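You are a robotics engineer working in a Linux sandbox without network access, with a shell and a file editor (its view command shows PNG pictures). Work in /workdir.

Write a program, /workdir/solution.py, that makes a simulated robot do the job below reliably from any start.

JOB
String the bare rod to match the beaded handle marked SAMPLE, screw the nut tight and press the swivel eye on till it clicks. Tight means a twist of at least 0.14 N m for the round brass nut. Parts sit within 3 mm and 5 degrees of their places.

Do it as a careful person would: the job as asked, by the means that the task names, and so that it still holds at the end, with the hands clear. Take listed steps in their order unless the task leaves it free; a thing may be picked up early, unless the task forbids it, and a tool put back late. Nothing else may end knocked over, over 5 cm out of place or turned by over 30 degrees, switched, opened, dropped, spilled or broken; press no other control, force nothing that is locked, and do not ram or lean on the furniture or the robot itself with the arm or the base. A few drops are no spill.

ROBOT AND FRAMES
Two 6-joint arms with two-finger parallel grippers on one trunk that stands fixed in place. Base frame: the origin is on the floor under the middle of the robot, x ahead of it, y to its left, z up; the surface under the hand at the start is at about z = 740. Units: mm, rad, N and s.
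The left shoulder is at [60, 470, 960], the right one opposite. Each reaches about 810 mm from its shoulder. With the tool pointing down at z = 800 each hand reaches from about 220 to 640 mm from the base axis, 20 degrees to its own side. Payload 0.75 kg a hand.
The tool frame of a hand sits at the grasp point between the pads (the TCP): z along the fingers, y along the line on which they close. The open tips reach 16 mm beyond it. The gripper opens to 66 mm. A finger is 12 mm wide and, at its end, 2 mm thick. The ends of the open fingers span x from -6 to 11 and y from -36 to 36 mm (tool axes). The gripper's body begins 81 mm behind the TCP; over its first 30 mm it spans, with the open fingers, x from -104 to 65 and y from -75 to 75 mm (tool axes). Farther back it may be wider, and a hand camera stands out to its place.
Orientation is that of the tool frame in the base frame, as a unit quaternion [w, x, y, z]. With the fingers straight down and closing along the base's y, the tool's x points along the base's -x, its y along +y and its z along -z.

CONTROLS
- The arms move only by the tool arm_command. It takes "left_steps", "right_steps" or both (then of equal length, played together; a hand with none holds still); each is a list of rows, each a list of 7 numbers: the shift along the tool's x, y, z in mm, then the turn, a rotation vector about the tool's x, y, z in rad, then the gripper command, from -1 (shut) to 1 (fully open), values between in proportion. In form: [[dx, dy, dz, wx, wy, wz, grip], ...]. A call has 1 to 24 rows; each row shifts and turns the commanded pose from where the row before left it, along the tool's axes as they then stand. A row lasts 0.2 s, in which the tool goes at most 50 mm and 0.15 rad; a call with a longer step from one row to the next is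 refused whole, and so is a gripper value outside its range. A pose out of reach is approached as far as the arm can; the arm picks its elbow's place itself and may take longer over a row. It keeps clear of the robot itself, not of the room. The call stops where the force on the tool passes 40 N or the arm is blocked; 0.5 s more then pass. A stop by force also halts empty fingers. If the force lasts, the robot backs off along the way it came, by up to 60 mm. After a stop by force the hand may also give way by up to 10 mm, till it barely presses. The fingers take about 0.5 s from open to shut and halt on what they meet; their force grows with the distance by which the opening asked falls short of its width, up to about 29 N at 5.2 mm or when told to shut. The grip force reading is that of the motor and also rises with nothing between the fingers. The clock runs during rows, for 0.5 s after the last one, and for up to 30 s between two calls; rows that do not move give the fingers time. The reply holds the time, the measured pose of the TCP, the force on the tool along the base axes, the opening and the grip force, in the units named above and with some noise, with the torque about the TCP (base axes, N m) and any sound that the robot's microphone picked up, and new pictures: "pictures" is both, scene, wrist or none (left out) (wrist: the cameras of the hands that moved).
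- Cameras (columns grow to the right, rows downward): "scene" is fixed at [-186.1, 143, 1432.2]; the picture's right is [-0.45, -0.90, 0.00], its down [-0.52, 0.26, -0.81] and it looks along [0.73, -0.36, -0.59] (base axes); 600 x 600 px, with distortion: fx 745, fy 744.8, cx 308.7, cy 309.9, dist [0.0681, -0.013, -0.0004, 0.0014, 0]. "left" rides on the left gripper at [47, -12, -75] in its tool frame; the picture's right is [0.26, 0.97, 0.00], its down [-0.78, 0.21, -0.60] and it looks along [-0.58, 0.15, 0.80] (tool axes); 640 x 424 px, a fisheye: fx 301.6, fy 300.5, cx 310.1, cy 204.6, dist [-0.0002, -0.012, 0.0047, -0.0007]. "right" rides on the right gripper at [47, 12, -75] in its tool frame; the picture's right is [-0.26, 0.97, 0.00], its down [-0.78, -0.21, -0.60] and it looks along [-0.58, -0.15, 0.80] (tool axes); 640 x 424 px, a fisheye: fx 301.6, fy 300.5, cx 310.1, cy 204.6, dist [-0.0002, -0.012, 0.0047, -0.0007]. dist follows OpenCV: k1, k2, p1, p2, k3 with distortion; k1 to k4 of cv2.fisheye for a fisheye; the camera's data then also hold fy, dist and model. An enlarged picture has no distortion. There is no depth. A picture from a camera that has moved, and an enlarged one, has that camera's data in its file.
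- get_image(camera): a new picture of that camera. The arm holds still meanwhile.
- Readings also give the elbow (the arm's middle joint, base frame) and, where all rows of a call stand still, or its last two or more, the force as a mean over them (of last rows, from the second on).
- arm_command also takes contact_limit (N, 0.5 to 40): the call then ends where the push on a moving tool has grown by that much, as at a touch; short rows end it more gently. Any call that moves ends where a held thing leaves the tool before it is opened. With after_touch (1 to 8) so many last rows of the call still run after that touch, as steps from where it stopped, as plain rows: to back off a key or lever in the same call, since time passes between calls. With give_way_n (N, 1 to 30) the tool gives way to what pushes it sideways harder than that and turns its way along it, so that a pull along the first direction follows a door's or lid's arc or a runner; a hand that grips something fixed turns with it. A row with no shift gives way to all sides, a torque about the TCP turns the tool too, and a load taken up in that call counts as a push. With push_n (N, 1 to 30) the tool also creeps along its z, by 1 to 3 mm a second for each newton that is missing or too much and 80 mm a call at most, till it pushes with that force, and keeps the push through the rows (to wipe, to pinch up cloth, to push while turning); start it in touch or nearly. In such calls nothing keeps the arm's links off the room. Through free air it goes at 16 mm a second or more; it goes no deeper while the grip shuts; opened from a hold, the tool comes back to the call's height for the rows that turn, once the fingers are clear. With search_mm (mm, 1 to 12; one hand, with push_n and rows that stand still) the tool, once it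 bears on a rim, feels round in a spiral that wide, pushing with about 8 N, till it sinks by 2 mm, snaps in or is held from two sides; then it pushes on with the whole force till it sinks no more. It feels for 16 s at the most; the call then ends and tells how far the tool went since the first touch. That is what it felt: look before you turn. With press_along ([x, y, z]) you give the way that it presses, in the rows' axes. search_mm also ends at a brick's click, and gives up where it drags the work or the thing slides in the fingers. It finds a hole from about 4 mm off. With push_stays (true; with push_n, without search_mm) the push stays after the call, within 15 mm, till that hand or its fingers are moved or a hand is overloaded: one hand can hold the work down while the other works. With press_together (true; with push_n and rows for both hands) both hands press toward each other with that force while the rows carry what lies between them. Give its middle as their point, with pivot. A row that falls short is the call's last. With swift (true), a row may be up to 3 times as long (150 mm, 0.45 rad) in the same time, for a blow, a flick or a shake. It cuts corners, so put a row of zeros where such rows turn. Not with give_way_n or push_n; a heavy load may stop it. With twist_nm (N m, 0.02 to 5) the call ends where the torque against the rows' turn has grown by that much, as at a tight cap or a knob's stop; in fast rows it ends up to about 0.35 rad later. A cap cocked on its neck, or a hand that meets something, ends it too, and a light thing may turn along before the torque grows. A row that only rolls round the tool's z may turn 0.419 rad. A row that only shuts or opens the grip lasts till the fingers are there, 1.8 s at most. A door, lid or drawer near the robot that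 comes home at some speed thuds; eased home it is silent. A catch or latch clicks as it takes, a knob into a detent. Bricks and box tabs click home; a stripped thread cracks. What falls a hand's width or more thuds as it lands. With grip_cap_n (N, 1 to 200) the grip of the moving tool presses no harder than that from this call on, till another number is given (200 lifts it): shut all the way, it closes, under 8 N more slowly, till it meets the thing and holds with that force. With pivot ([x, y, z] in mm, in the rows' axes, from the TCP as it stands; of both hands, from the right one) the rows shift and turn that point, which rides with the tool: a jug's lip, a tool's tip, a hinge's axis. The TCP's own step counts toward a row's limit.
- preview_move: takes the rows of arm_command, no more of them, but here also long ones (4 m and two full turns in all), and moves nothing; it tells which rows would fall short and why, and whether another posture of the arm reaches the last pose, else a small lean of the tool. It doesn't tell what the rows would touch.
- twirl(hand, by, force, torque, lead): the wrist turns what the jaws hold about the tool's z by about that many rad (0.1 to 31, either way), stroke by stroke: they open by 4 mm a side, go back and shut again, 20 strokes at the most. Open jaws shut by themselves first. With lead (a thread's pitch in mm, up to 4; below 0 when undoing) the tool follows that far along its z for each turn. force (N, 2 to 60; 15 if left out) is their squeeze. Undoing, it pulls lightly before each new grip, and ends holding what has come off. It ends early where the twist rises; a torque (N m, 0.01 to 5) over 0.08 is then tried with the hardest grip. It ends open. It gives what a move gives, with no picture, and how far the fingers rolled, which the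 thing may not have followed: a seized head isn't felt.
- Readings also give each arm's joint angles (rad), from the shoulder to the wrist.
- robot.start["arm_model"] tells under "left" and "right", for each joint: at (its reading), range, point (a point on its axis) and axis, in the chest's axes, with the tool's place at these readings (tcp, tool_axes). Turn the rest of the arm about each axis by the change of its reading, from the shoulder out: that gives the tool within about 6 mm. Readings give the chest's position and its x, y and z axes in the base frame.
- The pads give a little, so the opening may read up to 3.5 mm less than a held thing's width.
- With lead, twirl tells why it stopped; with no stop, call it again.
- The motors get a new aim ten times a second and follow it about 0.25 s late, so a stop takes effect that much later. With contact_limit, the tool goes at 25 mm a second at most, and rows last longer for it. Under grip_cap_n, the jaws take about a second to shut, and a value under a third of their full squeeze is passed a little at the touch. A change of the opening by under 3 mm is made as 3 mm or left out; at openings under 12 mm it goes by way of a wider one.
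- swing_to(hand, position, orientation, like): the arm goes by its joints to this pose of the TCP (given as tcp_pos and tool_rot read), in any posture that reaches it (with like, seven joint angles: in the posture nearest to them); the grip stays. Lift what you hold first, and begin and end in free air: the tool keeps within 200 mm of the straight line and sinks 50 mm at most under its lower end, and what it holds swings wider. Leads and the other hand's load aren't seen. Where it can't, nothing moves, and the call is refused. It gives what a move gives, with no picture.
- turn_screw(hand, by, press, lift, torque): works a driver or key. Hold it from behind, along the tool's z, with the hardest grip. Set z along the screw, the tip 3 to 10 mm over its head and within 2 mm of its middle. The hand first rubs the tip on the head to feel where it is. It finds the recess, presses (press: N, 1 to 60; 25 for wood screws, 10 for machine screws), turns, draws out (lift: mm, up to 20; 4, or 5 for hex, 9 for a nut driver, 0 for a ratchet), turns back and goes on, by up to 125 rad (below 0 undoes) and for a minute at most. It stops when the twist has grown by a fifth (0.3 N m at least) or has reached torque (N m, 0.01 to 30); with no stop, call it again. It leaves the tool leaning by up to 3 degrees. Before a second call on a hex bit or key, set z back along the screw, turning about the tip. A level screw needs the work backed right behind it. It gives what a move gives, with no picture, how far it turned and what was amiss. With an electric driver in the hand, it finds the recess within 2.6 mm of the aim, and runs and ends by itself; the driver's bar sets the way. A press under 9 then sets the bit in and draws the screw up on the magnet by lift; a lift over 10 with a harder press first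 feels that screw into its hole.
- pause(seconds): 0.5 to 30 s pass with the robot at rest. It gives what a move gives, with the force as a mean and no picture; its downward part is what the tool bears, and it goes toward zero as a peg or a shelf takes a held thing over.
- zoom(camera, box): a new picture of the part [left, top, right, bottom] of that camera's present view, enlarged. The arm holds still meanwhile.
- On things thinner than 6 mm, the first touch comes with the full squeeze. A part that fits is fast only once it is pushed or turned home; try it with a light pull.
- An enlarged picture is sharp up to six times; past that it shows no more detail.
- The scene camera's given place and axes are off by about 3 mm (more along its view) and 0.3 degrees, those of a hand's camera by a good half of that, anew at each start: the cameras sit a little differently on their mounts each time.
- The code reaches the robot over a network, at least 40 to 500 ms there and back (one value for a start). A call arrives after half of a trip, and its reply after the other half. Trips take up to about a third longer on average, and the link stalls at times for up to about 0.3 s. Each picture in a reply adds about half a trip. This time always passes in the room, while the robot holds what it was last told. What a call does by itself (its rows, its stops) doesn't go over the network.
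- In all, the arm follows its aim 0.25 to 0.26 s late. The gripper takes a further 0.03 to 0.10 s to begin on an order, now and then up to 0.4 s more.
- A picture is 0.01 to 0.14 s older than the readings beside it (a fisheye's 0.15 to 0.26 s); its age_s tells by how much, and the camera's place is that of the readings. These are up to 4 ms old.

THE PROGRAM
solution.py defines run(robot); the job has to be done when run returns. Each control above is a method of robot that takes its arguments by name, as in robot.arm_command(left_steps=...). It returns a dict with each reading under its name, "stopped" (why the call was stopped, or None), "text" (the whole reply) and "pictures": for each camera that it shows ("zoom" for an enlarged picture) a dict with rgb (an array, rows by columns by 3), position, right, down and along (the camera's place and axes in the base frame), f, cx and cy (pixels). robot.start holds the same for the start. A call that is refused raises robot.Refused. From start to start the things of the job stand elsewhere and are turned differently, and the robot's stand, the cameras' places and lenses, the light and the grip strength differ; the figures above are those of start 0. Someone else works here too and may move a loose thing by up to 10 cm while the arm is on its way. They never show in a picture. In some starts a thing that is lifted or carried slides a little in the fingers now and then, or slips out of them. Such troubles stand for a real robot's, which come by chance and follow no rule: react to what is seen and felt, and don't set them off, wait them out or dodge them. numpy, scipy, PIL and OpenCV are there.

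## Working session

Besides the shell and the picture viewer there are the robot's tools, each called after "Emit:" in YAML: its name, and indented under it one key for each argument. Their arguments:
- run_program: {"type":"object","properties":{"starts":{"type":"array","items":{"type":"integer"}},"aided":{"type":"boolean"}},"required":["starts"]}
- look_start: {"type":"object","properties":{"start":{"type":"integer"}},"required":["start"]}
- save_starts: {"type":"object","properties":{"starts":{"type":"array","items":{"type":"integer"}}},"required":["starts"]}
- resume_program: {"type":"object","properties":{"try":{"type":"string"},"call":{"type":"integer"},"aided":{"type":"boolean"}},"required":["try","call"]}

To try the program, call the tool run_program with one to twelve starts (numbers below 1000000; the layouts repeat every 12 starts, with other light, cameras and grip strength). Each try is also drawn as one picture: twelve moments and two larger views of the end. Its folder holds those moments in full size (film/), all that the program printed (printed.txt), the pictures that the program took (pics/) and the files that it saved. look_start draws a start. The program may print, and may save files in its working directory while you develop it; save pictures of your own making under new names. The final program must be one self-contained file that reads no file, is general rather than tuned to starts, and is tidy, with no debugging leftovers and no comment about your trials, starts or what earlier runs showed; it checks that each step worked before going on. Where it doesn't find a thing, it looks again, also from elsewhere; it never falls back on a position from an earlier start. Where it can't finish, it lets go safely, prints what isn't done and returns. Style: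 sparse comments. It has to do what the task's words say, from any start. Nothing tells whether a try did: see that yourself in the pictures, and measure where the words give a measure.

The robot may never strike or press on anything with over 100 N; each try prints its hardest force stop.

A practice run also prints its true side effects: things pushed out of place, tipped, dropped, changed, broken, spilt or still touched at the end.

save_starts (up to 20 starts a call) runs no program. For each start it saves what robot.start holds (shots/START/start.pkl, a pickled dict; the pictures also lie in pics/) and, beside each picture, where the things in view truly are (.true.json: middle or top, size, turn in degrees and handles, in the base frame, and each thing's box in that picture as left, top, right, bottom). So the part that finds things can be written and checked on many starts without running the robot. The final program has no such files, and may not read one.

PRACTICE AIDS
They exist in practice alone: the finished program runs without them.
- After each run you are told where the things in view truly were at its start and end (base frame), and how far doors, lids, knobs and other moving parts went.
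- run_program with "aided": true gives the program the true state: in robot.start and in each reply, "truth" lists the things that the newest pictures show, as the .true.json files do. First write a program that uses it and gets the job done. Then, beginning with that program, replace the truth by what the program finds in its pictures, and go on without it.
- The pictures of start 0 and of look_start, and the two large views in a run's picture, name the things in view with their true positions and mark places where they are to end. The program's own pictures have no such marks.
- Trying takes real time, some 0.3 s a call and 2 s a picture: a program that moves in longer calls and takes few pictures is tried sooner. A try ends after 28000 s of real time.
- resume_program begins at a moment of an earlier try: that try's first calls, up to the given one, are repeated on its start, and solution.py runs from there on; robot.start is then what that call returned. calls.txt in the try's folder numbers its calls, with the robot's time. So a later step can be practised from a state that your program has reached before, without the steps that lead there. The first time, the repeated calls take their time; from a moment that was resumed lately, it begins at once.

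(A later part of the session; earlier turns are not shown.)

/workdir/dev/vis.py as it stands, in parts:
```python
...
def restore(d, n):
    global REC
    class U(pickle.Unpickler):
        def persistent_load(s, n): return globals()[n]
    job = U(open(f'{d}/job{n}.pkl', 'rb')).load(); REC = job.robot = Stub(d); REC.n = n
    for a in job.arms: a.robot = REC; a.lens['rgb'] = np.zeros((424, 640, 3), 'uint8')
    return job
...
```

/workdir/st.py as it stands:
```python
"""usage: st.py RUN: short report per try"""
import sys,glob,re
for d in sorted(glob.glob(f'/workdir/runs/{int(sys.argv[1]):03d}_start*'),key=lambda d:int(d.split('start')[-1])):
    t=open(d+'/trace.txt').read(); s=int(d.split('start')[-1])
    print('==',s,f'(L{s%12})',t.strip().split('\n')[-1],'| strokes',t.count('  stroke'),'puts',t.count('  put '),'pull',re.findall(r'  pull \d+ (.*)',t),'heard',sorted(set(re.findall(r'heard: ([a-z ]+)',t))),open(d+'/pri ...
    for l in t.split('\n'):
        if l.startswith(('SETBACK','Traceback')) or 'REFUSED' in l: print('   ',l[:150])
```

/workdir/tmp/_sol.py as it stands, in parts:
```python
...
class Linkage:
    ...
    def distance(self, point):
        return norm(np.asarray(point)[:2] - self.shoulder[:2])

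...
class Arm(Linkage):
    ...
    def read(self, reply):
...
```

Emit:
run_program:
  starts: [48,49,50,51,52,53,54,55,56,57,58,59]

```text
start 48: the program ran to its end; ended at 844 s after 502 calls; force stops 0; side effects: none; picture: runs/032_start48/film.png
truly, at the start (base frame, mm): brass end cup middle [644.0, -267.0, 746.0], turned -97.0 degrees; brown bead middle [392.0, -328.0, 749.0], turned 155.0 degrees; cream spacer middle [551.0, -338.0, 744.0], turned 40.0 degrees; black bead middle [630.0, -212.0, 749.0], turned 133.0 degrees; teal spacer middle [294.0, -385.0, 744.0], turned -106.0 degrees; long red bead middle [591.0, -464.0, 763.0], turned -78.0 degrees; teal spacer middle [259.0, -187.0, 744.0], turned -104.0 degrees; black bead middle [536.0, -635.0, 749.0], turned -150.0 degrees; cream spacer middle [516.0, -129.0, 752.0], turned -31.0 degrees; brown bead middle [444.0, -400.0, 757.0], turned -37.0 degrees; brass end cup middle [455.0, -525.0, 754.0], turned 90.0 degrees; round brass nut middle [574.0, -259.0, 744.0], turned -22.0 degrees; swivel eye middle [573.0, 78.0, 746.0], turned 134.0 degrees; bare handle rod middle [465.0, -270.0, 860.0], turned -90.0 degrees; finished sample handle middle [650.0, -355.0, 875.0], turned -90.0 degrees; letter e type block middle [445.0, 143.0, 764.0], turned -90.0 degrees
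truly, at the end (base frame, mm): brass end cup middle [465.0, -269.0, 801.0], turned -52.0 degrees; brown bead middle [465.0, -270.0, 816.0], turned 180.0 degrees; cream spacer middle [465.0, -269.0, 829.0], turned 118.0 degrees; black bead middle [465.0, -270.0, 906.0], turned 122.0 degrees; teal spacer middle [465.0, -270.0, 855.0], turned -51.0 degrees; long red bead middle [465.0, -270.0, 874.0], turned -52.0 degrees; teal spacer middle [465.0, -270.0, 893.0], turned 2.0 degrees; black bead middle [465.0, -270.0, 842.0], turned -113.0 degrees; cream spacer middle [465.0, -270.0, 919.0], turned -23.0 degrees; brown bead middle [465.0, -270.0, 932.0], turned -24.0 degrees; brass end cup middle [465.0, -270.0, 947.0], turned 118.0 degrees; round brass nut middle [465.0, -270.0, 957.0], turned -122.0 degrees; swivel eye middle [465.0, -270.0, 983.0], turned 57.0 degrees; blue clamp frame middle [415.0, 450.0, 756.0], turned -90.0 degrees; frame rest middle [415.0, 450.0, 747.0], turned -90.0 degrees; type board middle [505.0, 705.0, 744.0], turned -90.0 degrees

start 49: the program ran to its end; ended at 1040 s after 565 calls; force stops 0; side effects: none; picture: runs/032_start49/film.png
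truly, at the start (base frame, mm): brass end cup middle [283.0, 138.0, 746.0], turned 96.0 degrees; brown bead middle [533.0, -165.0, 749.0], turned 23.0 degrees; cream spacer middle [303.0, 81.0, 744.0], turned -96.0 degrees; black bead middle [559.0, -70.0, 749.0], turned -55.0 degrees; teal spacer middle [439.0, -155.0, 744.0], turned -41.0 degrees; long red bead middle [584.0, 72.0, 763.0], turned 175.0 degrees; teal spacer middle [517.0, 134.0, 752.0], turned 145.0 degrees; black bead middle [370.0, -233.0, 757.0], turned 0.0 degrees; cream spacer middle [357.0, 82.0, 744.0], turned -58.0 degrees; brown bead middle [365.0, -100.0, 749.0], turned -101.0 degrees; brass end cup middle [395.0, -352.0, 754.0], turned 91.0 degrees; round brass nut middle [498.0, -417.0, 744.0], turned -89.0 degrees; swivel eye middle [408.0, -11.0, 746.0], turned 95.0 degrees; bare handle rod middle [465.0, -70.0, 860.0], turned -90.0 degrees; yellow bead middle [483.0, 91.0, 757.0], turned 71.0 degrees; letter e type block middle [445.0, 343.0, 764.0], turned -90.0 degrees
truly, at the end (base frame, mm): brass end cup middle [465.0, -69.0, 801.0], turned 52.0 degrees; brown bead middle [465.0, -70.0, 932.0], turned 3.0 degrees; cream spacer middle [465.0, -70.0, 919.0], turned -127.0 degrees; black bead middle [465.0, -70.0, 906.0], turned -46.0 degrees; teal spacer middle [465.0, -70.0, 855.0], turned -113.0 degrees; long red bead middle [465.0, -70.0, 874.0], turned 110.0 degrees; teal spacer middle [465.0, -70.0, 893.0], turned 73.0 degrees; black bead middle [465.0, -70.0, 842.0], turned -64.0 degrees; cream spacer middle [465.0, -70.0, 829.0], turned -64.0 degrees; brown bead middle [465.0, -70.0, 816.0], turned -148.0 degrees; brass end cup middle [465.0, -70.0, 947.0], turned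 -40.0 degrees; round brass nut middle [465.0, -70.0, 957.0], turned -179.0 degrees; swivel eye middle [465.0, -70.0, 983.0], turned -180.0 degrees; blue clamp frame middle [415.0, 650.0, 756.0], turned -90.0 degrees; frame rest middle [415.0, 650.0, 747.0], turned -90.0 degrees; letter a type block middle [445.0, 447.0, 764.0], turned -90.0 degrees

start 50: the program ran to its end; ended at 896 s after 504 calls; force stops 0; side effects: none; picture: runs/032_start50/film.png
truly, at the start (base frame, mm): brass end cup middle [343.0, 77.0, 746.0], turned 125.0 degrees; brown bead middle [280.0, -179.0, 749.0], turned -138.0 degrees; cream spacer middle [599.0, -13.0, 752.0], turned 162.0 degrees; black bead middle [342.0, -168.0, 749.0], turned -20.0 degrees; teal spacer middle [553.0, -36.0, 750.0], turned 98.0 degrees; long red bead middle [477.0, -74.0, 755.0], turned -153.0 degrees; teal spacer middle [649.0, -118.0, 744.0], turned 97.0 degrees; black bead middle [730.0, -302.0, 749.0], turned 12.0 degrees; cream spacer middle [391.0, -213.0, 744.0], turned 14.0 degrees; brown bead middle [402.0, 155.0, 749.0], turned 11.0 degrees; brass end cup middle [456.0, -440.0, 754.0], turned 89.0 degrees; round brass nut middle [600.0, -165.0, 744.0], turned -104.0 degrees; swivel eye middle [466.0, -219.0, 749.0], turned 165.0 degrees; bare handle rod middle [465.0, -170.0, 860.0], turned -90.0 degrees; finished sample handle middle [650.0, -255.0, 875.0], turned -90.0 degrees; pink spacer middle [518.0, -381.0, 752.0], turned 89.0 degrees
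truly, at the end (base frame, mm): brass end cup middle [465.0, -170.0, 801.0], turned 121.0 degrees; brown bead middle [465.0, -170.0, 816.0], turned 146.0 degrees; cream spacer middle [465.0, -170.0, 919.0], turned 135.0 degrees; black bead middle [465.0, -170.0, 842.0], turned -29.0 degrees; teal spacer middle [465.0, -170.0, 855.0], turned -92.0 degrees; long red bead middle [465.0, -170.0, 874.0], turned -175.0 degrees; teal spacer middle [465.0, -170.0, 893.0], turned 49.0 degrees; black bead middle [465.0, -170.0, 906.0], turned 46.0 degrees; cream spacer middle [465.0, -170.0, 829.0], turned -70.0 degrees; brown bead middle [465.0, -170.0, 932.0], turned 30.0 degrees; brass end cup middle [465.0, -170.0, 947.0], turned 135.0 degrees; round brass nut middle [465.0, -170.0, 957.0], turned -117.0 degrees; swivel eye middle [465.0, -170.0, 983.0], turned 76.0 degrees; blue clamp frame middle [415.0, 550.0, 756.0], turned -90.0 degrees; frame rest middle [415.0, 550.0, 747.0], turned -90.0 degrees; type holder middle [553.0, 550.0, 758.0], turned -90.0 degrees

start 51: the program ran to its end; ended at 741 s after 371 calls; force stops 0; side effects: none; picture: runs/032_start51/film.png
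truly, at the start (base frame, mm): brass end cup middle [309.0, 0.0, 750.0], turned -15.0 degrees; brown bead middle [543.0, -201.0, 749.0], turned -6.0 degrees; cream spacer middle [451.0, -50.0, 752.0], turned 100.0 degrees; black bead middle [592.0, -85.0, 749.0], turned 4.0 degrees; teal spacer middle [354.0, -477.0, 744.0], turned -9.0 degrees; long red bead middle [530.0, -429.0, 763.0], turned 63.0 degrees; teal spacer middle [391.0, -202.0, 744.0], turned -71.0 degrees; black bead middle [344.0, -265.0, 749.0], turned -117.0 degrees; cream spacer middle [680.0, -408.0, 744.0], turned 48.0 degrees; brown bead middle [675.0, -150.0, 749.0], turned 76.0 degrees; brass end cup middle [455.0, -425.0, 754.0], turned 90.0 degrees; round brass nut middle [488.0, -506.0, 744.0], turned 12.0 degrees; swivel eye middle [345.0, 163.0, 746.0], turned -15.0 degrees; bead board middle [405.0, 8.0, 744.0], turned -80.0 degrees; yellow bead middle [356.0, -61.0, 757.0], turned 100.0 degrees; bare handle rod middle [465.0, -170.0, 860.0], turned -90.0 degrees
truly, at the end (base frame, mm): brass end cup middle [465.0, -170.0, 801.0], turned -92.0 degrees; brown bead middle [465.0, -170.0, 816.0], turned -21.0 degrees; cream spacer middle [465.0, -170.0, 918.0], turned 83.0 degrees; black bead middle [465.0, -170.0, 905.0], turned 81.0 degrees; teal spacer middle [465.0, -170.0, 855.0], turned 122.0 degrees; long red bead middle [465.0, -170.0, 873.0], turned 48.0 degrees; teal spacer middle [465.0, -170.0, 892.0], turned -133.0 degrees; black bead middle [465.0, -170.0, 842.0], turned -175.0 degrees; cream spacer middle [465.0, -170.0, 829.0], turned 43.0 degrees; brown bead middle [766.0, -182.0, 749.0], turned 82.0 degrees; brass end cup middle [455.0, -425.0, 754.0], turned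 90.0 degrees; round brass nut middle [488.0, -506.0, 744.0], turned 12.0 degrees; swivel eye middle [345.0, 163.0, 746.0], turned -15.0 degrees; blue clamp frame middle [415.0, 550.0, 756.0], turned -90.0 degrees; frame rest middle [415.0, 550.0, 747.0], turned -90.0 degrees; type holder middle [553.0, 550.0, 758.0], turned -90.0 degrees
Not done: string the rod, tighten the nut, press the eye on (the brown bead can't be reached).

start 52: the program ran to its end; ended at 1236 s after 666 calls; force stops 0; side effects: none; picture: runs/032_start52/film.png
truly, at the start (base frame, mm): brass end cup middle [572.0, 72.0, 754.0], turned 160.0 degrees; brown bead middle [548.0, -139.0, 749.0], turned 154.0 degrees; cream spacer middle [561.0, 233.0, 750.0], turned -105.0 degrees; black bead middle [414.0, -41.0, 752.0], turned -86.0 degrees; teal spacer middle [597.0, -57.0, 744.0], turned 138.0 degrees; long red bead middle [681.0, -280.0, 755.0], turned -70.0 degrees; teal spacer middle [420.0, 269.0, 744.0], turned 158.0 degrees; black bead middle [557.0, -396.0, 749.0], turned -108.0 degrees; cream spacer middle [498.0, 8.0, 744.0], turned 87.0 degrees; brown bead middle [636.0, 131.0, 749.0], turned -96.0 degrees; brass end cup middle [455.0, -325.0, 754.0], turned 90.0 degrees; round brass nut middle [298.0, -131.0, 744.0], turned 38.0 degrees; swivel eye middle [252.0, 68.0, 746.0], turned 103.0 degrees; bare handle rod middle [465.0, -70.0, 860.0], turned -90.0 degrees; letter e type block middle [445.0, 343.0, 764.0], turned -90.0 degrees; letter m type block middle [445.0, 395.0, 764.0], turned -90.0 degrees
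truly, at the end (base frame, mm): brass end cup middle [465.0, -71.0, 801.0], turned 81.0 degrees; brown bead middle [465.0, -72.0, 932.0], turned 141.0 degrees; cream spacer middle [465.0, -72.0, 919.0], turned 150.0 degrees; black bead middle [465.0, -71.0, 842.0], turned 6.0 degrees; teal spacer middle [465.0, -72.0, 893.0], turned 170.0 degrees; long red bead middle [465.0, -71.0, 874.0], turned -32.0 degrees; teal spacer middle [465.0, -71.0, 855.0], turned 98.0 degrees; black bead middle [465.0, -72.0, 906.0], turned -36.0 degrees; cream spacer middle [465.0, -71.0, 829.0], turned 10.0 degrees; brown bead middle [465.0, -71.0, 816.0], turned -66.0 degrees; brass end cup middle [465.0, -73.0, 947.0], turned 165.0 degrees; round brass nut middle [465.0, -73.0, 957.0], turned -94.0 degrees; swivel eye middle [465.0, -73.0, 983.0], turned 179.0 degrees; blue clamp frame middle [415.0, 650.0, 756.0], turned -90.0 degrees; frame rest middle [415.0, 650.0, 747.0], turned -90.0 degrees; letter a type block middle [445.0, 447.0, 764.0], turned -90.0 degrees

start 53: the program ran to its end; ended at 1078 s after 528 calls; force stops 0; side effects: none; picture: runs/032_start53/film.png
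truly, at the start (base frame, mm): brass end cup middle [550.0, -27.0, 754.0], turned -160.0 degrees; brown bead middle [572.0, -237.0, 749.0], turned 175.0 degrees; cream spacer middle [572.0, -333.0, 744.0], turned -179.0 degrees; black bead middle [682.0, -195.0, 749.0], turned 81.0 degrees; teal spacer middle [294.0, -385.0, 744.0], turned -86.0 degrees; long red bead middle [308.0, -491.0, 755.0], turned 32.0 degrees; teal spacer middle [458.0, -52.0, 752.0], turned -109.0 degrees; black bead middle [570.0, -601.0, 753.0], turned 32.0 degrees; cream spacer middle [663.0, -459.0, 744.0], turned -44.0 degrees; brown bead middle [349.0, -194.0, 749.0], turned -149.0 degrees; brass end cup middle [451.0, -570.0, 754.0], turned 94.0 degrees; round brass nut middle [403.0, -328.0, 744.0], turned -80.0 degrees; swivel eye middle [361.0, 23.0, 746.0], turned -96.0 degrees; bare handle rod middle [465.0, -270.0, 860.0], turned -90.0 degrees; finished sample handle middle [650.0, -355.0, 875.0], turned -90.0 degrees; letter e type block middle [445.0, 143.0, 764.0], turned -90.0 degrees
truly, at the end (base frame, mm): brass end cup middle [465.0, -270.0, 801.0], turned -119.0 degrees; brown bead middle [465.0, -270.0, 932.0], turned 73.0 degrees; cream spacer middle [465.0, -270.0, 919.0], turned -176.0 degrees; black bead middle [465.0, -270.0, 906.0], turned 100.0 degrees; teal spacer middle [465.0, -270.0, 893.0], turned -150.0 degrees; long red bead middle [465.0, -270.0, 874.0], turned -5.0 degrees; teal spacer middle [465.0, -270.0, 855.0], turned -137.0 degrees; black bead middle [465.0, -270.0, 842.0], turned -171.0 degrees; cream spacer middle [465.0, -270.0, 829.0], turned -72.0 degrees; brown bead middle [465.0, -270.0, 816.0], turned -170.0 degrees; brass end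 cup middle [465.0, -270.0, 947.0], turned 122.0 degrees; round brass nut middle [465.0, -270.0, 957.0], turned -163.0 degrees; swivel eye middle [465.0, -270.0, 983.0], turned 66.0 degrees; blue clamp frame middle [415.0, 450.0, 756.0], turned -90.0 degrees; frame rest middle [415.0, 450.0, 747.0], turned -90.0 degrees; pink spacer middle [507.0, -506.0, 752.0], turned 94.0 degrees

start 54: the program ran to its end; ended at 1064 s after 556 calls; force stops 0; side effects: none; picture: runs/032_start54/film.png
truly, at the start (base frame, mm): brass end cup middle [578.0, 161.0, 754.0], turned -4.0 degrees; brown bead middle [517.0, -210.0, 757.0], turned 16.0 degrees; cream spacer middle [549.0, -139.0, 744.0], turned -34.0 degrees; black bead middle [284.0, 132.0, 749.0], turned -126.0 degrees; teal spacer middle [486.0, -375.0, 752.0], turned -96.0 degrees; long red bead middle [334.0, 42.0, 755.0], turned 11.0 degrees; teal spacer middle [499.0, 233.0, 750.0], turned -101.0 degrees; black bead middle [628.0, -290.0, 749.0], turned 110.0 degrees; cream spacer middle [589.0, -61.0, 744.0], turned 162.0 degrees; brown bead middle [482.0, -151.0, 749.0], turned 176.0 degrees; brass end cup middle [398.0, -344.0, 754.0], turned 85.0 degrees; round brass nut middle [393.0, -102.0, 744.0], turned 109.0 degrees; swivel eye middle [312.0, -18.0, 746.0], turned -152.0 degrees; bare handle rod middle [465.0, -70.0, 860.0], turned -90.0 degrees; yellow bead middle [460.0, 84.0, 757.0], turned 79.0 degrees; finished sample handle middle [650.0, -155.0, 875.0], turned -90.0 degrees
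truly, at the end (base frame, mm): brass end cup middle [465.0, -70.0, 801.0], turned -25.0 degrees; brown bead middle [465.0, -70.0, 816.0], turned 11.0 degrees; cream spacer middle [465.0, -70.0, 829.0], turned -25.0 degrees; black bead middle [464.0, -70.0, 906.0], turned -148.0 degrees; teal spacer middle [465.0, -70.0, 855.0], turned -8.0 degrees; long red bead middle [464.0, -70.0, 874.0], turned -8.0 degrees; teal spacer middle [465.0, -70.0, 893.0], turned -158.0 degrees; black bead middle [465.0, -70.0, 842.0], turned 131.0 degrees; cream spacer middle [464.0, -70.0, 919.0], turned 167.0 degrees; brown bead middle [465.0, -70.0, 932.0], turned 68.0 degrees; brass end cup middle [465.0, -70.0, 947.0], turned -114.0 degrees; round brass nut middle [465.0, -70.0, 957.0], turned 87.0 degrees; swivel eye middle [465.0, -70.0, 983.0], turned 97.0 degrees; blue clamp frame middle [415.0, 650.0, 756.0], turned -90.0 degrees; frame rest middle [415.0, 650.0, 747.0], turned -90.0 degrees; letter a type block middle [445.0, 447.0, 764.0], turned -90.0 degrees

start 55: the program ran to its end; ended at 960 s after 515 calls; force stops 0; side effects: none; picture: runs/032_start55/film.png
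truly, at the start (base frame, mm): brass end cup middle [379.0, 47.0, 746.0], turned -176.0 degrees; brown bead middle [526.0, -205.0, 749.0], turned 107.0 degrees; cream spacer middle [614.0, -424.0, 744.0], turned 14.0 degrees; black bead middle [573.0, -173.0, 753.0], turned 59.0 degrees; teal spacer middle [424.0, -370.0, 744.0], turned 9.0 degrees; long red bead middle [550.0, -345.0, 755.0], turned 116.0 degrees; teal spacer middle [606.0, -244.0, 744.0], turned -177.0 degrees; black bead middle [544.0, -280.0, 749.0], turned 106.0 degrees; cream spacer middle [357.0, -276.0, 744.0], turned -104.0 degrees; brown bead middle [644.0, -113.0, 749.0], turned -6.0 degrees; brass end cup middle [409.0, -583.0, 754.0], turned 93.0 degrees; round brass nut middle [482.0, -366.0, 744.0], turned 152.0 degrees; swivel eye middle [548.0, 76.0, 746.0], turned 158.0 degrees; bare handle rod middle [465.0, -270.0, 860.0], turned -90.0 degrees; finished sample handle middle [650.0, -355.0, 875.0], turned -90.0 degrees; pink spacer middle [466.0, -520.0, 752.0], turned 93.0 degrees
truly, at the end (base frame, mm): brass end cup middle [465.0, -270.0, 801.0], turned 118.0 degrees; brown bead middle [465.0, -270.0, 816.0], turned -40.0 degrees; cream spacer middle [465.0, -270.0, 919.0], turned 75.0 degrees; black bead middle [465.0, -270.0, 906.0], turned -123.0 degrees; teal spacer middle [465.0, -270.0, 855.0], turned 80.0 degrees; long red bead middle [465.0, -270.0, 874.0], turned 12.0 degrees; teal spacer middle [465.0, -270.0, 893.0], turned 126.0 degrees; black bead middle [465.0, -270.0, 842.0], turned 48.0 degrees; cream spacer middle [464.0, -270.0, 829.0], turned -109.0 degrees; brown bead middle [465.0, -270.0, 932.0], turned 46.0 degrees; brass end cup middle [465.0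, -270.0, 947.0], turned 128.0 degrees; round brass nut middle [465.0, -270.0, 957.0], turned -111.0 degrees; swivel eye middle [465.0, -270.0, 983.0], turned 177.0 degrees; blue clamp frame middle [415.0, 450.0, 756.0], turned -90.0 degrees; pink spacer middle [466.0, -520.0, 752.0], turned 93.0 degrees; bead board middle [466.0, -520.0, 744.0], turned -87.0 degrees

start 56: the program ran to its end; ended at 1259 s after 616 calls; force stops 0; side effects: none; picture: runs/032_start56/film.png
truly, at the start (base frame, mm): brass end cup middle [554.0, 157.0, 746.0], turned -76.0 degrees; brown bead middle [588.0, -386.0, 757.0], turned -138.0 degrees; cream spacer middle [552.0, 20.0, 752.0], turned 73.0 degrees; black bead middle [635.0, -200.0, 752.0], turned 99.0 degrees; teal spacer middle [645.0, -428.0, 744.0], turned -48.0 degrees; long red bead middle [316.0, -427.0, 755.0], turned 9.0 degrees; teal spacer middle [609.0, -56.0, 744.0], turned -91.0 degrees; black bead middle [364.0, -327.0, 749.0], turned -90.0 degrees; cream spacer middle [720.0, -323.0, 744.0], turned 131.0 degrees; brown bead middle [483.0, -54.0, 757.0], turned 125.0 degrees; brass end cup middle [455.0, -425.0, 754.0], turned 90.0 degrees; round brass nut middle [601.0, -282.0, 752.0], turned 107.0 degrees; swivel eye middle [475.0, -220.0, 750.0], turned -29.0 degrees; bare handle rod middle [465.0, -170.0, 860.0], turned -90.0 degrees; finished sample handle middle [650.0, -255.0, 875.0], turned -90.0 degrees; yellow bead middle [410.0, -68.0, 757.0], turned 75.0 degrees
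truly, at the end (base frame, mm): brass end cup middle [464.0, -170.0, 801.0], turned -90.0 degrees; brown bead middle [465.0, -170.0, 816.0], turned -108.0 degrees; cream spacer middle [465.0, -170.0, 919.0], turned 112.0 degrees; black bead middle [465.0, -170.0, 906.0], turned -41.0 degrees; teal spacer middle [465.0, -170.0, 855.0], turned -22.0 degrees; long red bead middle [465.0, -170.0, 874.0], turned -53.0 degrees; teal spacer middle [465.0, -170.0, 893.0], turned -173.0 degrees; black bead middle [465.0, -170.0, 842.0], turned -171.0 degrees; cream spacer middle [464.0, -170.0, 829.0], turned 73.0 degrees; brown bead middle [465.0, -170.0, 932.0], turned 119.0 degrees; brass end cup middle [465.0, -170.0, 947.0], turned 113.0 degrees; round brass nut middle [465.0, -170.0, 957.0], turned 115.0 degrees; swivel eye middle [465.0, -170.0, 983.0], turned -140.0 degrees; blue clamp frame middle [415.0, 550.0, 756.0], turned -90.0 degrees; frame rest middle [415.0, 550.0, 747.0], turned -90.0 degrees; type holder middle [553.0, 550.0, 758.0], turned -90.0 degrees

start 57: the program ran to its end; ended at 991 s after 535 calls; force stops 0; side effects: none; picture: runs/032_start57/film.png
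truly, at the start (base frame, mm): brass end cup middle [596.0, 126.0, 746.0], turned 145.0 degrees; brown bead middle [318.0, -259.0, 749.0], turned -100.0 degrees; cream spacer middle [510.0, -231.0, 749.0], turned -89.0 degrees; black bead middle [364.0, -233.0, 749.0], turned -98.0 degrees; long red bead middle [540.0, -10.0, 763.0], turned -174.0 degrees; teal spacer middle [341.0, 81.0, 744.0], turned -129.0 degrees; black bead middle [616.0, -504.0, 753.0], turned -116.0 degrees; cream spacer middle [342.0, -172.0, 744.0], turned -20.0 degrees; brown bead middle [691.0, -173.0, 749.0], turned -82.0 degrees; brass end cup middle [461.0, -475.0, 754.0], turned 91.0 degrees; round brass nut middle [318.0, -420.0, 744.0], turned 136.0 degrees; swivel eye middle [601.0, -177.0, 746.0], turned -2.0 degrees; bare handle rod middle [465.0, -220.0, 860.0], turned -90.0 degrees; letter e type block middle [445.0, 193.0, 764.0], turned -90.0 degrees; letter m type block middle [445.0, 245.0, 764.0], turned -90.0 degrees; letter d type block middle [505.0, 193.0, 764.0], turned -90.0 degrees
truly, at the end (base frame, mm): brass end cup middle [465.0, -220.0, 801.0], turned 63.0 degrees; brown bead middle [466.0, -220.0, 816.0], turned -158.0 degrees; cream spacer middle [465.0, -220.0, 919.0], turned -80.0 degrees; black bead middle [465.0, -220.0, 842.0], turned -37.0 degrees; teal spacer middle [465.0, -220.0, 855.0], turned -81.0 degrees; long red bead middle [465.0, -220.0, 874.0], turned -170.0 degrees; teal spacer middle [465.0, -220.0, 893.0], turned -134.0 degrees; black bead middle [465.0, -220.0, 906.0], turned -111.0 degrees; cream spacer middle [465.0, -220.0, 829.0], turned -4.0 degrees; brown bead middle [465.0, -221.0, 932.0], turned -132.0 degrees; brass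 end cup middle [465.0, -220.0, 947.0], turned 123.0 degrees; round brass nut middle [465.0, -220.0, 957.0], turned 57.0 degrees; swivel eye middle [465.0, -220.0, 983.0], turned -173.0 degrees; blue clamp frame middle [415.0, 500.0, 756.0], turned -90.0 degrees; frame rest middle [415.0, 500.0, 747.0], turned -90.0 degrees; type holder middle [553.0, 500.0, 758.0], turned -90.0 degrees

start 58: the program ran to its end; ended at 1033 s after 559 calls; force stops 0; side effects: none; picture: runs/032_start58/film.png
truly, at the start (base frame, mm): brass end cup middle [254.0, -28.0, 746.0], turned 43.0 degrees; brown bead middle [718.0, -404.0, 749.0], turned 34.0 degrees; cream spacer middle [358.0, -109.0, 744.0], turned -9.0 degrees; black bead middle [420.0, 173.0, 749.0], turned 163.0 degrees; teal spacer middle [399.0, -509.0, 744.0], turned 104.0 degrees; long red bead middle [547.0, -133.0, 755.0], turned 91.0 degrees; teal spacer middle [361.0, -191.0, 744.0], turned 179.0 degrees; black bead middle [595.0, -263.0, 749.0], turned 139.0 degrees; cream spacer middle [427.0, -243.0, 752.0], turned 26.0 degrees; brown bead middle [358.0, 94.0, 749.0], turned 152.0 degrees; brass end cup middle [349.0, -361.0, 754.0], turned 86.0 degrees; round brass nut middle [375.0, -37.0, 744.0], turned -125.0 degrees; swivel eye middle [650.0, -91.0, 746.0], turned 175.0 degrees; bare handle rod middle [465.0, -170.0, 860.0], turned -90.0 degrees; letter e type block middle [445.0, 243.0, 764.0], turned -90.0 degrees; pink spacer middle [412.0, -305.0, 752.0], turned 86.0 degrees
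truly, at the end (base frame, mm): brass end cup middle [465.0, -171.0, 801.0], turned -85.0 degrees; brown bead middle [465.0, -170.0, 932.0], turned 37.0 degrees; cream spacer middle [465.0, -170.0, 829.0], turned -75.0 degrees; black bead middle [465.0, -170.0, 842.0], turned 126.0 degrees; teal spacer middle [465.0, -170.0, 855.0], turned -120.0 degrees; long red bead middle [465.0, -170.0, 874.0], turned 69.0 degrees; teal spacer middle [465.0, -170.0, 893.0], turned 147.0 degrees; black bead middle [465.0, -170.0, 906.0], turned 101.0 degrees; cream spacer middle [465.0, -170.0, 919.0], turned 40.0 degrees; brown bead middle [465.0, -170.0, 816.0], turned 159.0 degrees; brass end cup middle [465.0, -170.0, 947.0], turned 14.0 degrees; round brass nut middle [465.0, -170.0, 957.0], turned -158.0 degrees; swivel eye middle [465.0, -170.0, 983.0], turned -175.0 degrees; blue clamp frame middle [415.0, 550.0, 756.0], turned -90.0 degrees; frame rest middle [415.0, 550.0, 747.0], turned -90.0 degrees; type holder middle [553.0, 550.0, 758.0], turned -90.0 degrees

start 59: the program ran to its end; ended at 898 s after 516 calls; force stops 0; side effects: none; picture: runs/032_start59/film.png
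truly, at the start (base frame, mm): brass end cup middle [357.0, 85.0, 746.0], turned -94.0 degrees; brown bead middle [278.0, -401.0, 749.0], turned -117.0 degrees; cream spacer middle [541.0, -269.0, 744.0], turned -62.0 degrees; black bead middle [482.0, -322.0, 753.0], turned -70.0 degrees; teal spacer middle [598.0, -266.0, 744.0], turned 35.0 degrees; long red bead middle [502.0, -130.0, 763.0], turned 69.0 degrees; teal spacer middle [364.0, 20.0, 752.0], turned -152.0 degrees; black bead middle [553.0, -345.0, 749.0], turned 144.0 degrees; cream spacer middle [555.0, -625.0, 744.0], turned 142.0 degrees; brown bead middle [657.0, -172.0, 749.0], turned -156.0 degrees; brass end cup middle [475.0, -546.0, 754.0], turned 87.0 degrees; round brass nut middle [534.0, -217.0, 744.0], turned -60.0 degrees; swivel eye middle [653.0, -229.0, 746.0], turned 98.0 degrees; letter e type block middle [445.0, 143.0, 764.0], turned -90.0 degrees; bare handle rod middle [465.0, -270.0, 860.0], turned -90.0 degrees; letter m type block middle [445.0, 195.0, 764.0], turned -90.0 degrees
truly, at the end (base frame, mm): brass end cup middle [465.0, -270.0, 801.0], turned -169.0 degrees; brown bead middle [465.0, -270.0, 816.0], turned -31.0 degrees; cream spacer middle [465.0, -270.0, 919.0], turned 43.0 degrees; black bead middle [465.0, -270.0, 906.0], turned 8.0 degrees; teal spacer middle [465.0, -270.0, 855.0], turned -29.0 degrees; long red bead middle [465.0, -270.0, 874.0], turned 58.0 degrees; teal spacer middle [464.0, -270.0, 893.0], turned 167.0 degrees; black bead middle [465.0, -270.0, 842.0], turned -169.0 degrees; cream spacer middle [465.0, -270.0, 829.0], turned 180.0 degrees; brown bead middle [465.0, -270.0, 932.0], turned -79.0 degrees; brass end cup middle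 [465.0, -270.0, 947.0], turned 117.0 degrees; round brass nut middle [465.0, -270.0, 957.0], turned -78.0 degrees; swivel eye middle [465.0, -270.0, 983.0], turned -174.0 degrees; blue clamp frame middle [415.0, 450.0, 756.0], turned -90.0 degrees; frame rest middle [415.0, 450.0, 747.0], turned -90.0 degrees; type board middle [505.0, 705.0, 744.0], turned -90.0 degrees
```

```bash
cd /workdir; python3 st.py 32 | cut -c1-170; n=$(grep -n "== fetch brown" runs/032_start51/trace.txt | sed -n 2p | cut -d: -f1); tail -n +$n runs/032_start51/trace.txt | cut -c1-190 | head -50
```

```text
== 48 (L0) real 1723.87 cpu 110.45 | strokes 10 puts 1 pull [] heard ['snap', 'thud'] 
    SETBACK 434 there is no room to take the brass eye
== 49 (L1) real 2133.1 cpu 167.92 | strokes 10 puts 2 pull [] heard ['snap', 'thud'] 
== 50 (L2) real 1894.02 cpu 133.38 | strokes 10 puts 0 pull [] heard ['snap'] 
== 51 (L3) real 1291.24 cpu 137.77 | strokes 0 puts 0 pull [] heard ['thud'] Not done: string the rod, tighten the nut, press the eye on (the brown bead can't be reached)
    SETBACK 73 the brown bead is not where it was
    SETBACK 260 the black bead is not where it was
    SETBACK 326 the brown bead can't be reached
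    SETBACK 330 the brown bead can't be reached
    SETBACK 334 the brown bead can't be reached
    SETBACK 338 the brown bead can't be reached
    SETBACK 342 the brown bead can't be reached
    SETBACK 346 the brown bead can't be reached
    SETBACK 350 the brown bead can't be reached
    SETBACK 354 the brown bead can't be reached
    SETBACK 358 the brown bead can't be reached
    SETBACK 362 the brown bead can't be reached
    SETBACK 366 the brown bead can't be reached
    SETBACK 370 the brown bead can't be reached
== 52 (L4) real 2220.76 cpu 171.1 | strokes 10 puts 5 pull [] heard ['snap', 'thud'] 
    SETBACK 245 the fingers did not get down to the teal spacer
== 53 (L5) real 2136.54 cpu 228.59 | strokes 10 puts 0 pull [] heard ['snap', 'thud'] 
    SETBACK 179 the red bead is not where it was
    SETBACK 494 the brass eye did not go onto the rod
== 54 (L6) real 2052.07 cpu 153.17 | strokes 10 puts 2 pull [] heard ['snap', 'thud'] 
== 55 (L7) real 1958.28 cpu 238.96 | strokes 10 puts 1 pull [] heard ['snap', 'thud'] 
    SETBACK 183 the red bead is not where it was
== 56 (L8) real 2268.48 cpu 231.88 | strokes 10 puts 2 pull [] heard ['snap', 'thud'] 
    SETBACK 186 the black bead is not where it was
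    SETBACK 367 the cream spacer is not where it was
== 57 (L9) real 2006.41 cpu 168.94 | strokes 10 puts 1 pull [] heard ['snap', 'thud'] 
    SETBACK 211 the red bead is not where it was
== 58 (L10) real 2052.66 cpu 199.99 | strokes 10 puts 2 pull [] heard ['snap'] 
== 59 (L11) real 1902.12 cpu 177.5 | strokes 10 puts 0 pull [] heard ['snap', 'thud'] 
    SETBACK 454 the right arm was stopped: stopped in row 7 (right hand): the held thing left the tool; the commanded pose is now the measured one
== fetch brown bead [ 543.32 -196.4   745.9 ] 0.88 call 76 t 213.5
  grasp right 1.08 43.6 [0.51 1.19 0.79 0.   1.16 0.25] lean 0.0 0.0
  note 78 brown bead [ 544. -196.  749.] 0.78;
  inspect 78 brown bead 0.78 [ 543.68 -195.82  748.84] [0.36 0.58 2.94] 2.34
   calib [-0.4   0.26 -0.34  4.27  0.11  4.35] [ 1.51 -0.03  2.72] [ 543.69 -195.95  749.05] raised 5
  grasp right 0.97 43.6 [0.51 1.19 0.8  0.   1.16 0.25] lean 0.0 0.0
  inspect 80 brown bead 0.75 [ 542.87 -195.67  750.75] [-0.82  0.28  1.7 ] 1.77
   calib [-0.48  0.31 -0.41  4.42  0.22  4.2 ] [ 1.69 -0.04  2.56] [ 543.   -195.83  750.41] raised 18
  grasp right 0.99 43.6 [0.52 1.18 0.8  0.   1.16 0.25] lean 0.0 0.0
  inspect 82 brown bead 0.9 [ 542.25 -195.98  751.51] [-0.76 -0.15  1.1 ] 0.46
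   calib [-0.5   0.32 -0.61  4.46  0.36  4.13] [ 1.61 -0.17  1.68] [ 542.46 -195.92  751.13] raised 0
   settle [-3.05 -2.66 -4.58] [-5.4 -3.5  2.3]
   settle [-2.15 -0.33 -3.  ] [ 1.8  0.3 -4.8]
   settle [-1.75  1.23 -2.69] [-10.1  -5.7   3.1]
   settle [1.78 0.79 0.65] [ 0.7  1.5 -5.3]
   settle [2.5  1.16 1.34] [13.   7.9 -4.5]
   settle [-0.15 -0.41  1.49] [ 4.1  1.9 -4.9]
  closed 90 26.7
  load 92 0.91 26.7 [ 3.88  0.07 11.06] [0.12 0.07 0.57] 0.18 [ 0.    0.01 -1.  ]
  lookout [12.  0. 22.] [16.  0. 12.] 6.99 7.35
  mount (np.float64(-0.5774742998119698), (np.float64(0.12719179254290547), 70))
  load 94 0.87 26.7 [ 3.73  0.18 11.1 ] [-0.15  0.11  0.04] 0.27 [ 0.  0. -1.]
  tip 94 0.81 [ 464.52 -164.64  972.5 ] [ 0.57 -1.02 -1.02] [-0.    0.01  1.  ]
   calib [-0.49  0.34 -0.62  4.45  0.37  4.21] [ 1.7  -0.    1.81] [ 464.47 -164.39  973.15] [ 464.42 -164.42  973.14]
  load 96 0.87 26.7 [ 3.89  0.09 11.18] [ 0.17 -0.09  0.07] 0.19 [ 0.    0.01 -1.  ]
  tip 96 0.78 [ 464.5  -164.69  972.53] [ 0.08 -0.27 -0.61] [0.   0.01 1.  ]
   calib [-0.49  0.35 -0.64  4.45  0.4   4.28] [1.73 0.03 1.83] [ 464.45 -164.49  973.  ] [ 464.37 -164.6   972.98]
   settle [-0.52  0.86  0.41] [11.6  8.8  2.8]
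   settle [-1.05  0.6   1.03] [11.3  8.3  2.8]
   settle [-1.2  -0.28 -1.91] [0.9 0.7 3.6]
   settle [ 0.18 -1.62  1.13] [-8.3 -6.3 -3.3]
   settle [-0.21 -0.11  0.16] [1.6 1.4 3.7]
  down 103 2 [ 0.11 -0.19 -1.55] [7.9 6.  0.3]
  down 104 8 [ 0.14 -0.24  0.56] [11.3  9.1  2.8]
  down 105 14 [0.7  0.11 3.05] [10.2  5.8  2.5]
  down 106 70 [0.14 0.87 1.16] [0.5 1.  2.2]
  spot 109 brown bead 0.66 0.6 [ 0.62 -0.66 -0.07] [-0.02  0.    1.  ]
== fetch cream spacer [ 682.12 -401.41  744.9 ] 0.82 call 109 t 271.3
  grasp right 0.83 41.0 [ 0.11  1.15  0.92  0.02  0.65 -0.03] lean 0.42 0.0
  note 111 cream spacer [ 681. -401.  746.] 0.73;
  inspect 111 cream spacer 0.73 [ 680.9  -401.15  746.29] [-1.22  0.27  1.39] 0.04
   calib [-0.47  0.4  -0.68  4.44  0.47  4.25] [1.88 0.05 1.8 ] [ 681.05 -401.08  745.71] raised 0
  grasp right 0.8 41.0 [ 0.11  1.15  0.93  0.02  0.65 -0.03] lean 0.42 0.0
  inspect 113 cream spacer 0.8 [ 680.58 -401.21  746.08] [-0.47 -0.12  0.38] 0.2
   calib [-0.45  0.47 -0.84  4.42  0.65  4.22] [2.06 0.04 1.43] [ 680.75 -401.09  745.74] raised 0
  grasp right 0.8 41.0 [ 0.11  1.14  0.93  0.02  0.65 -0.03] lean 0.42 0.0
  inspect 115 cream spacer 0.84 [ 681.06 -401.29  745.25] [ 0.31 -0.2  -0.49] 0.19
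   calib [-0.43  0.51 -0.93  4.41  0.72  4.15] [2.06 0.   1.29] [ 681.14 -401.26  745.14] raised 0
   settle [ 0.86  0.3  -0.11] [-6.5 -1.4  2.2]
   settle [ 1.81 -0.13  2.08] [1.2 0.  2.5]
```

```bash
cd /workdir && grep -n "brown" runs/032_start51/trace.txt | sed -E 's/^([0-9]+):  note ([0-9]+).*(brown bead \[ ?[67][^]]*\] [0-9.]+).*/note \2 \3/' | cut -c1-130 | grep -v "^[0-9]*:  note" | head -24; sed -n '/== fetch brown/,/SETBACK 73/p' runs/032_start51/trace.txt | head -8 | cut -c1-200
cat > tmp/t52.py <<'EOF'
exec(open('dev/vis.py').read())
job=restore('runs/032_start51',326); a=job.main
print(a.shoulder,a.upper,a.fore,a.hand,a.limits, a.distance([766,-182]), job.helper.distance([766,-182]))
print(REC.start['arm_model']['right']['range'])
EOF
python3 tmp/t52.py; grep -h -B3 -A3 "is not where it was" runs/03[012]_*/trace.txt runs/028*/trace.txt | grep -c SETBACK
```

```text
note 14 brown bead [ 737. -294.  757.] 0.46
note 15 brown bead [ 673. -142.  752.] 0.76
note 20 brown bead [ 738. -295.  756.] 0.44
note 21 brown bead [ 672. -141.  753.] 0.79
27:  handle 31 0.77 0.89 ['brown', 'cream', 'black', 'teal', 'red', 'teal', 'black', 'cream', 'brown']
28:  handle 33 0.71 0.9 ['brown', 'cream', 'black', 'teal', 'red', 'teal', 'black', 'cream', 'brown']
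66:== fetch brown bead [ 672.28 -141.34  753.31] 0.79 call 67 t 188.6
note 71 brown bead [ 674. -144.  750.] 0.81
70:  inspect 71 brown bead 0.81 [ 674.14 -143.53  750.48] [ 1.85 -2.2  -2.83] 0.64
note 73 brown bead [ 750. -175.  756.] 0.56
74:  inspect 73 brown bead 0.01 [ 675.15 -146.64  749.78] [ 1.29 -3.19 -0.1 ] 1.02
75:SETBACK 73 the brown bead is not where it was
note 76 brown bead [ 770. -176.  745.] 0.83
77:== fetch brown bead [ 543.32 -196.4   745.9 ] 0.88 call 76 t 213.5
80:  inspect 78 brown bead 0.78 [ 543.68 -195.82  748.84] [0.36 0.58 2.94] 2.34
83:  inspect 80 brown bead 0.75 [ 542.87 -195.67  750.75] [-0.82  0.28  1.7 ] 1.77
86:  inspect 82 brown bead 0.9 [ 542.25 -195.98  751.51] [-0.76 -0.15  1.1 ] 0.46
113:  spot 109 brown bead 0.66 0.6 [ 0.62 -0.66 -0.07] [-0.02  0.    1.  ]
352:== fetch brown bead [ 769.85 -176.33  744.75] 0.83 call 325 t 618.8
355:SETBACK 326 the brown bead can't be reached
note 329 brown bead [ 770. -174.  742.] 0.86
357:== fetch brown bead [ 769.77 -174.32  742.49] 0.86 call 329 t 629.4
360:SETBACK 330 the brown bead can't be reached
note 333 brown bead [ 770. -174.  743.] 0.87
== fetch brown bead [ 672.28 -141.34  753.31] 0.79 call 67 t 188.6
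  grasp right 5.5 43.6 [ 0.54  1.33  0.61 -0.29  0.61  0.47] lean 0.63 0.0
  grasp left
  note 71 brown bead [ 674. -144.  750.] 0.81;
  inspect 71 brown bead 0.81 [ 674.14 -143.53  750.48] [ 1.85 -2.2  -2.83] 0.64
   calib [-0.32  0.25 -0.37  4.1  -0.05  4.38] [ 1.   -0.21  2.34] [ 673.85 -143.45  749.88] raised 0
  grasp right 6.26 43.6 [ 0.54  1.3   0.72 -0.4   0.48  0.58] lean 0.7 0.0
  note 73 brown bead [ 750. -175.  756.] 0.56;
[  61.39 -470.41  960.84] 305.8866129793849 299.91073672011146 199.72115561452173 [[-3.05 -1.59  0.05 -3.05  0.25 -2.93]
 [ 3.05  1.39  2.91  3.05  2.2   2.93]] 761.3552473780483 961.1511951821108
[[-3.05433, 3.05433], [-1.81514, 1.22173], [0.0, 0.0], [0.03491, 3.10669], [-3.05433, 3.05433], [-1.8326, 2.19911], [-3.05433, 3.05433]]
51
```

```bash
cd /workdir && f(){ n=$(grep -n "$2" runs/032_start$1/trace.txt | head -1 | cut -d: -f1); sed -n "$((n-$3)),$((n+$4))p" runs/032_start$1/trace.txt | grep -v "calib\|  note" | cut -c1-150; echo; }; f 53 "SETBACK 494" 17 16; f 59 "SETBACK 454" 6 5; f 48 "SETBACK 434" 7 8; grep -v "calib\|settle" runs/032_start52/trace.txt | grep "spot\|stroke\|press" | cut -c1-140 | tail -28
```

```text
   settle [-0.18 -0.9   0.21] [-5.9 -9.4  3.9]
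   settle [ 0.77  0.42 -0.06] [-3.8 -6.5  3.4]
  closed 481 14.8
  load 483 0.76 14.8 [ 2.14  0.03 11.28] [-0.55  0.03 -0.06] 0.29 [-1.    0.    0.01]
  lookout [ 0.  0. 22.] [ 0.  0. 12.] 17.39 8.11
  mount (np.float64(0.3830565589603096), (np.float64(1.5163590231875812), 7.0))
  load 486 0.74 14.8 [ 1.78  0.06 11.27] [-0.36  0.04 -0.01] 0.38 [-1.    0.01  0.01]
  tip 486 0.7 [ 463.4  -271.92  971.77] [ 1.35 -2.09 -0.18] [-0.01 -0.    1.  ]
  load 488 0.73 14.8 [ 1.76  0.13 11.72] [-0.02  0.07  0.45] 0.26 [-1.    0.01  0.01]
  tip 488 0.65 [ 463.21 -271.67  971.76] [-0.19 -0.15 -0.04] [-0.01 -0.    1.  ]
   settle [-0.95  0.06  1.23] [ 1.6 -1.5  2.6]
   settle [-0.08 -0.75  0.12] [-6.8 -0.6  2.1]
  down 492 2 [ 1.42 -0.7   2.55] [-6.4  0.   4.1]
  down 493 7.0 [ 2.49 -0.8   7.4 ] [-3.6  0.8 10.2]
SETBACK 494 the brass eye did not go onto the rod
  lookout [ 0.  0. 22.] [ 0.  0. 12.] 17.26 8.08
  mount (np.float64(0.39977420759091803), (np.float64(-0.5829370022291034), 7.0))
  load 500 0.67 14.8 [ 1.79  0.07 11.48] [ 0.02 -0.06 -0.24] 0.41 [-1.    0.01  0.  ]
  tip 500 0.76 [ 461.86 -268.59  971.34] [-1.37  3.01 -0.45] [-0.01  0.01  1.  ]
  load 502 0.7 14.8 [ 1.82  0.28 11.51] [0.03 0.21 0.03] 0.01 [-1.    0.01  0.  ]
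  tip 502 0.76 [ 462.15 -268.61  971.27] [-0.17  0.63 -0.13] [-0.01  0.01  1.  ]
   settle [-0.08  0.73  0.07] [0.8 0.4 2. ]
  down 505 2 [-0.21  0.75  0.35] [1.9 0.6 1.7]
  down 506 7.0 [-0.32  0.58  1.18] [0.7 0.6 3. ]
  spot 509 brass eye 0.85 0.92 [ 0.18 -0.65  0.46] [-0.01  0.01  1.  ]
  spot 512 brass eye 0.91 0.93 [-0.2  -0.17  0.61] [-0. -0.  1.]
  spot 514 brass eye 0.89 0.93 [-0.29  0.    0.27] [ 0. -0.  1.]
   settle [-1.    0.4  -0.13] [1.5 0.6 3.5]
   settle [-0.79  0.24 -1.26] [ 6.7  4.2 -1.5]

   settle [ 0.07 -0.78  0.28] [-14.3  -5.1   4.9]
  closed 450 14.9
  load 452 0.86 14.9 [ 4.28 -0.12 11.75] [-0.64 -0.12 -0.38] 0.48 [-0.87  0.01  0.49]
  lookout [ 0.  0. 22.] [-6.  0. 12.] 8.62 6.5
  mount (np.float64(1.2375049738938098), (np.float64(1.511509967265453), 7.0))
  # 453 arm_command stopped in row 7 (right hand): the held thing left the tool; the commanded pose is now the measured one
SETBACK 454 the right arm was stopped: stopped in row 7 (right hand): the held thing left the tool; the commanded pose is now the measured one
== fetch brass eye [ 633.32 -257.9   745.89] 0.65 call 461 t 801.5
  grasp right 3.57 32.1 [ 0.36  1.33  0.49 -0.01  1.19 -1.49] lean 0.13 0.0
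  grasp left

== fetch brass eye [562.84  68.1  752.07] 0.65 call 430 t 701.6
  grasp right 6.88 32.1 [ 0.78  1.39  0.62  0.6   0.26 -0.5 ] lean 0.92 0.0
  grasp left 4.12 25.1 [-0.7   1.35  0.46  0.07  1.08  1.58] lean 0.26 0.0
  inspect 434 brass eye 0.85 [564.36  70.45 747.68] [ 1.52  2.35 -4.39] 102.92
  grasp right
SETBACK 434 there is no room to take the brass eye
== fetch brass eye [564.44  70.53 747.87] 0.85 call 435 t 717.6
  grasp right
  grasp left 4.63 25.1 [-0.7   1.35  0.47  0.07  1.07  1.57] lean 0.26 0.0
  stand 440 0.75 [  7.48 -25.62  20.26] [-0.05 -0.02  0.02]
  inspect 442 brass eye 0.7 [558.43  69.04 746.24] [-6.01 -1.48 -1.62] 102.42

  spot 382 black bead 0.73 0.72 [-1.86 -1.27  1.02] [ 0. -0.  1.]
  spot 431 cream spacer 0.76 0.91 [-1.17 -0.21 -0.18] [0. 0. 1.]
  spot 462 brown bead 0.82 0.68 [-1.54 -0.61  0.57] [-0. -0.  1.]
  spot 488 brass cup 0.83 0.8 [-0.93 -0.11 -0.69] [-0. -0. -1.]
  spot 517 brass nut 0.78 0.86 [-0.87 -0.47  1.07] [0. 0. 1.]
  spot 519 brass nut 0.83 0.86 [0.39 0.13 0.13] [0. 0. 1.]
  stroke 525 0.1  5.35 18.8 [ -0.15   0.43 -15.62] [-0.11  0.18  0.04]
  stroke 531 0.1  5.35 18.3 [ -0.24   0.08 -13.25] [ 0.13 -0.1   0.02]
  stroke 537 0.1  5.35 18.2 [  0.93  -0.47 -18.08] [-0.07 -0.02  0.03]
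  stroke 551 0.1  5.35 18.8 [  0.61   0.69 -16.48] [-0.27  0.16  0.04]
  stroke 557 0.1  5.35 18.2 [ -0.02   0.55 -13.59] [-0.24  0.06  0.02]
  stroke 568 0.1  5.36 18.8 [ -0.77  -1.54 -15.09] [-0.11  0.04  0.03]
  stroke 576 0.1  5.35 18.3 [  0.89   0.48 -16.8 ] [ 0.08 -0.23  0.01]
  stroke 586 0.1 stopped in row 7 (right hand): the torque grew by the amount asked; th 1.85 18.2 [  0.34  -0.47 -18.73] [ 0.04 -0.13 -0.1 ]
  stroke 595 0.23 stopped in row 11 (right hand): the torque grew by the amount asked; t 0.43 18.3 [ -0.53   0.74 -17.13] [-0.2   0.15  0.01
  stroke 601 0.2 stopped in row 11 (right hand): the torque grew by the amount asked; t 0.43 18.3 [ -0.05   1.48 -17.03] [-0.21  0.21 -0.01]
  spot 606 brass nut 0.81 0.8 [-0.11  0.13  0.08] [0. 0. 1.]
  spot 643 brass eye 0.88 0.9 [0.78 0.92 0.65] [-0.   -0.01  1.  ]
  spot 646 brass eye 0.91 0.93 [-1.91  0.84  0.18] [ 0. -0.  1.]
  spot 648 brass eye 0.83 0.91 [ 0.23 -0.23 -0.08] [0. 0. 1.]
  press 654 6 [3.5 3.4 3.4] [ 0.76 -1.08  8.15] 4.8
  press 655 9 [-9.8 -9.1 -0.4] [-0.26 -2.92  8.18] 4.8
  press 656 12 [-3.6 -3.7  4. ] [-0.45 -2.81  6.71] 4.8
  press 657 15 [-8.1 -7.9  5.6] [-0.46 -3.26  6.54] 4.8
  press 658 18 [-5.5 -5.2  8.6] [-0.5  -3.62  6.27] 4.8
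  press 659 21 [ 6.8  5.9 19.6] [-0.88 -4.12  5.38] 4.8
  press 660 24 [ 1.6  2.3 18.8] [-0.86 -4.39  5.25] 4.8
  press 661 27 [ 6.5  6.2 24.9] [-1.18 -4.31  4.88] 4.8
```

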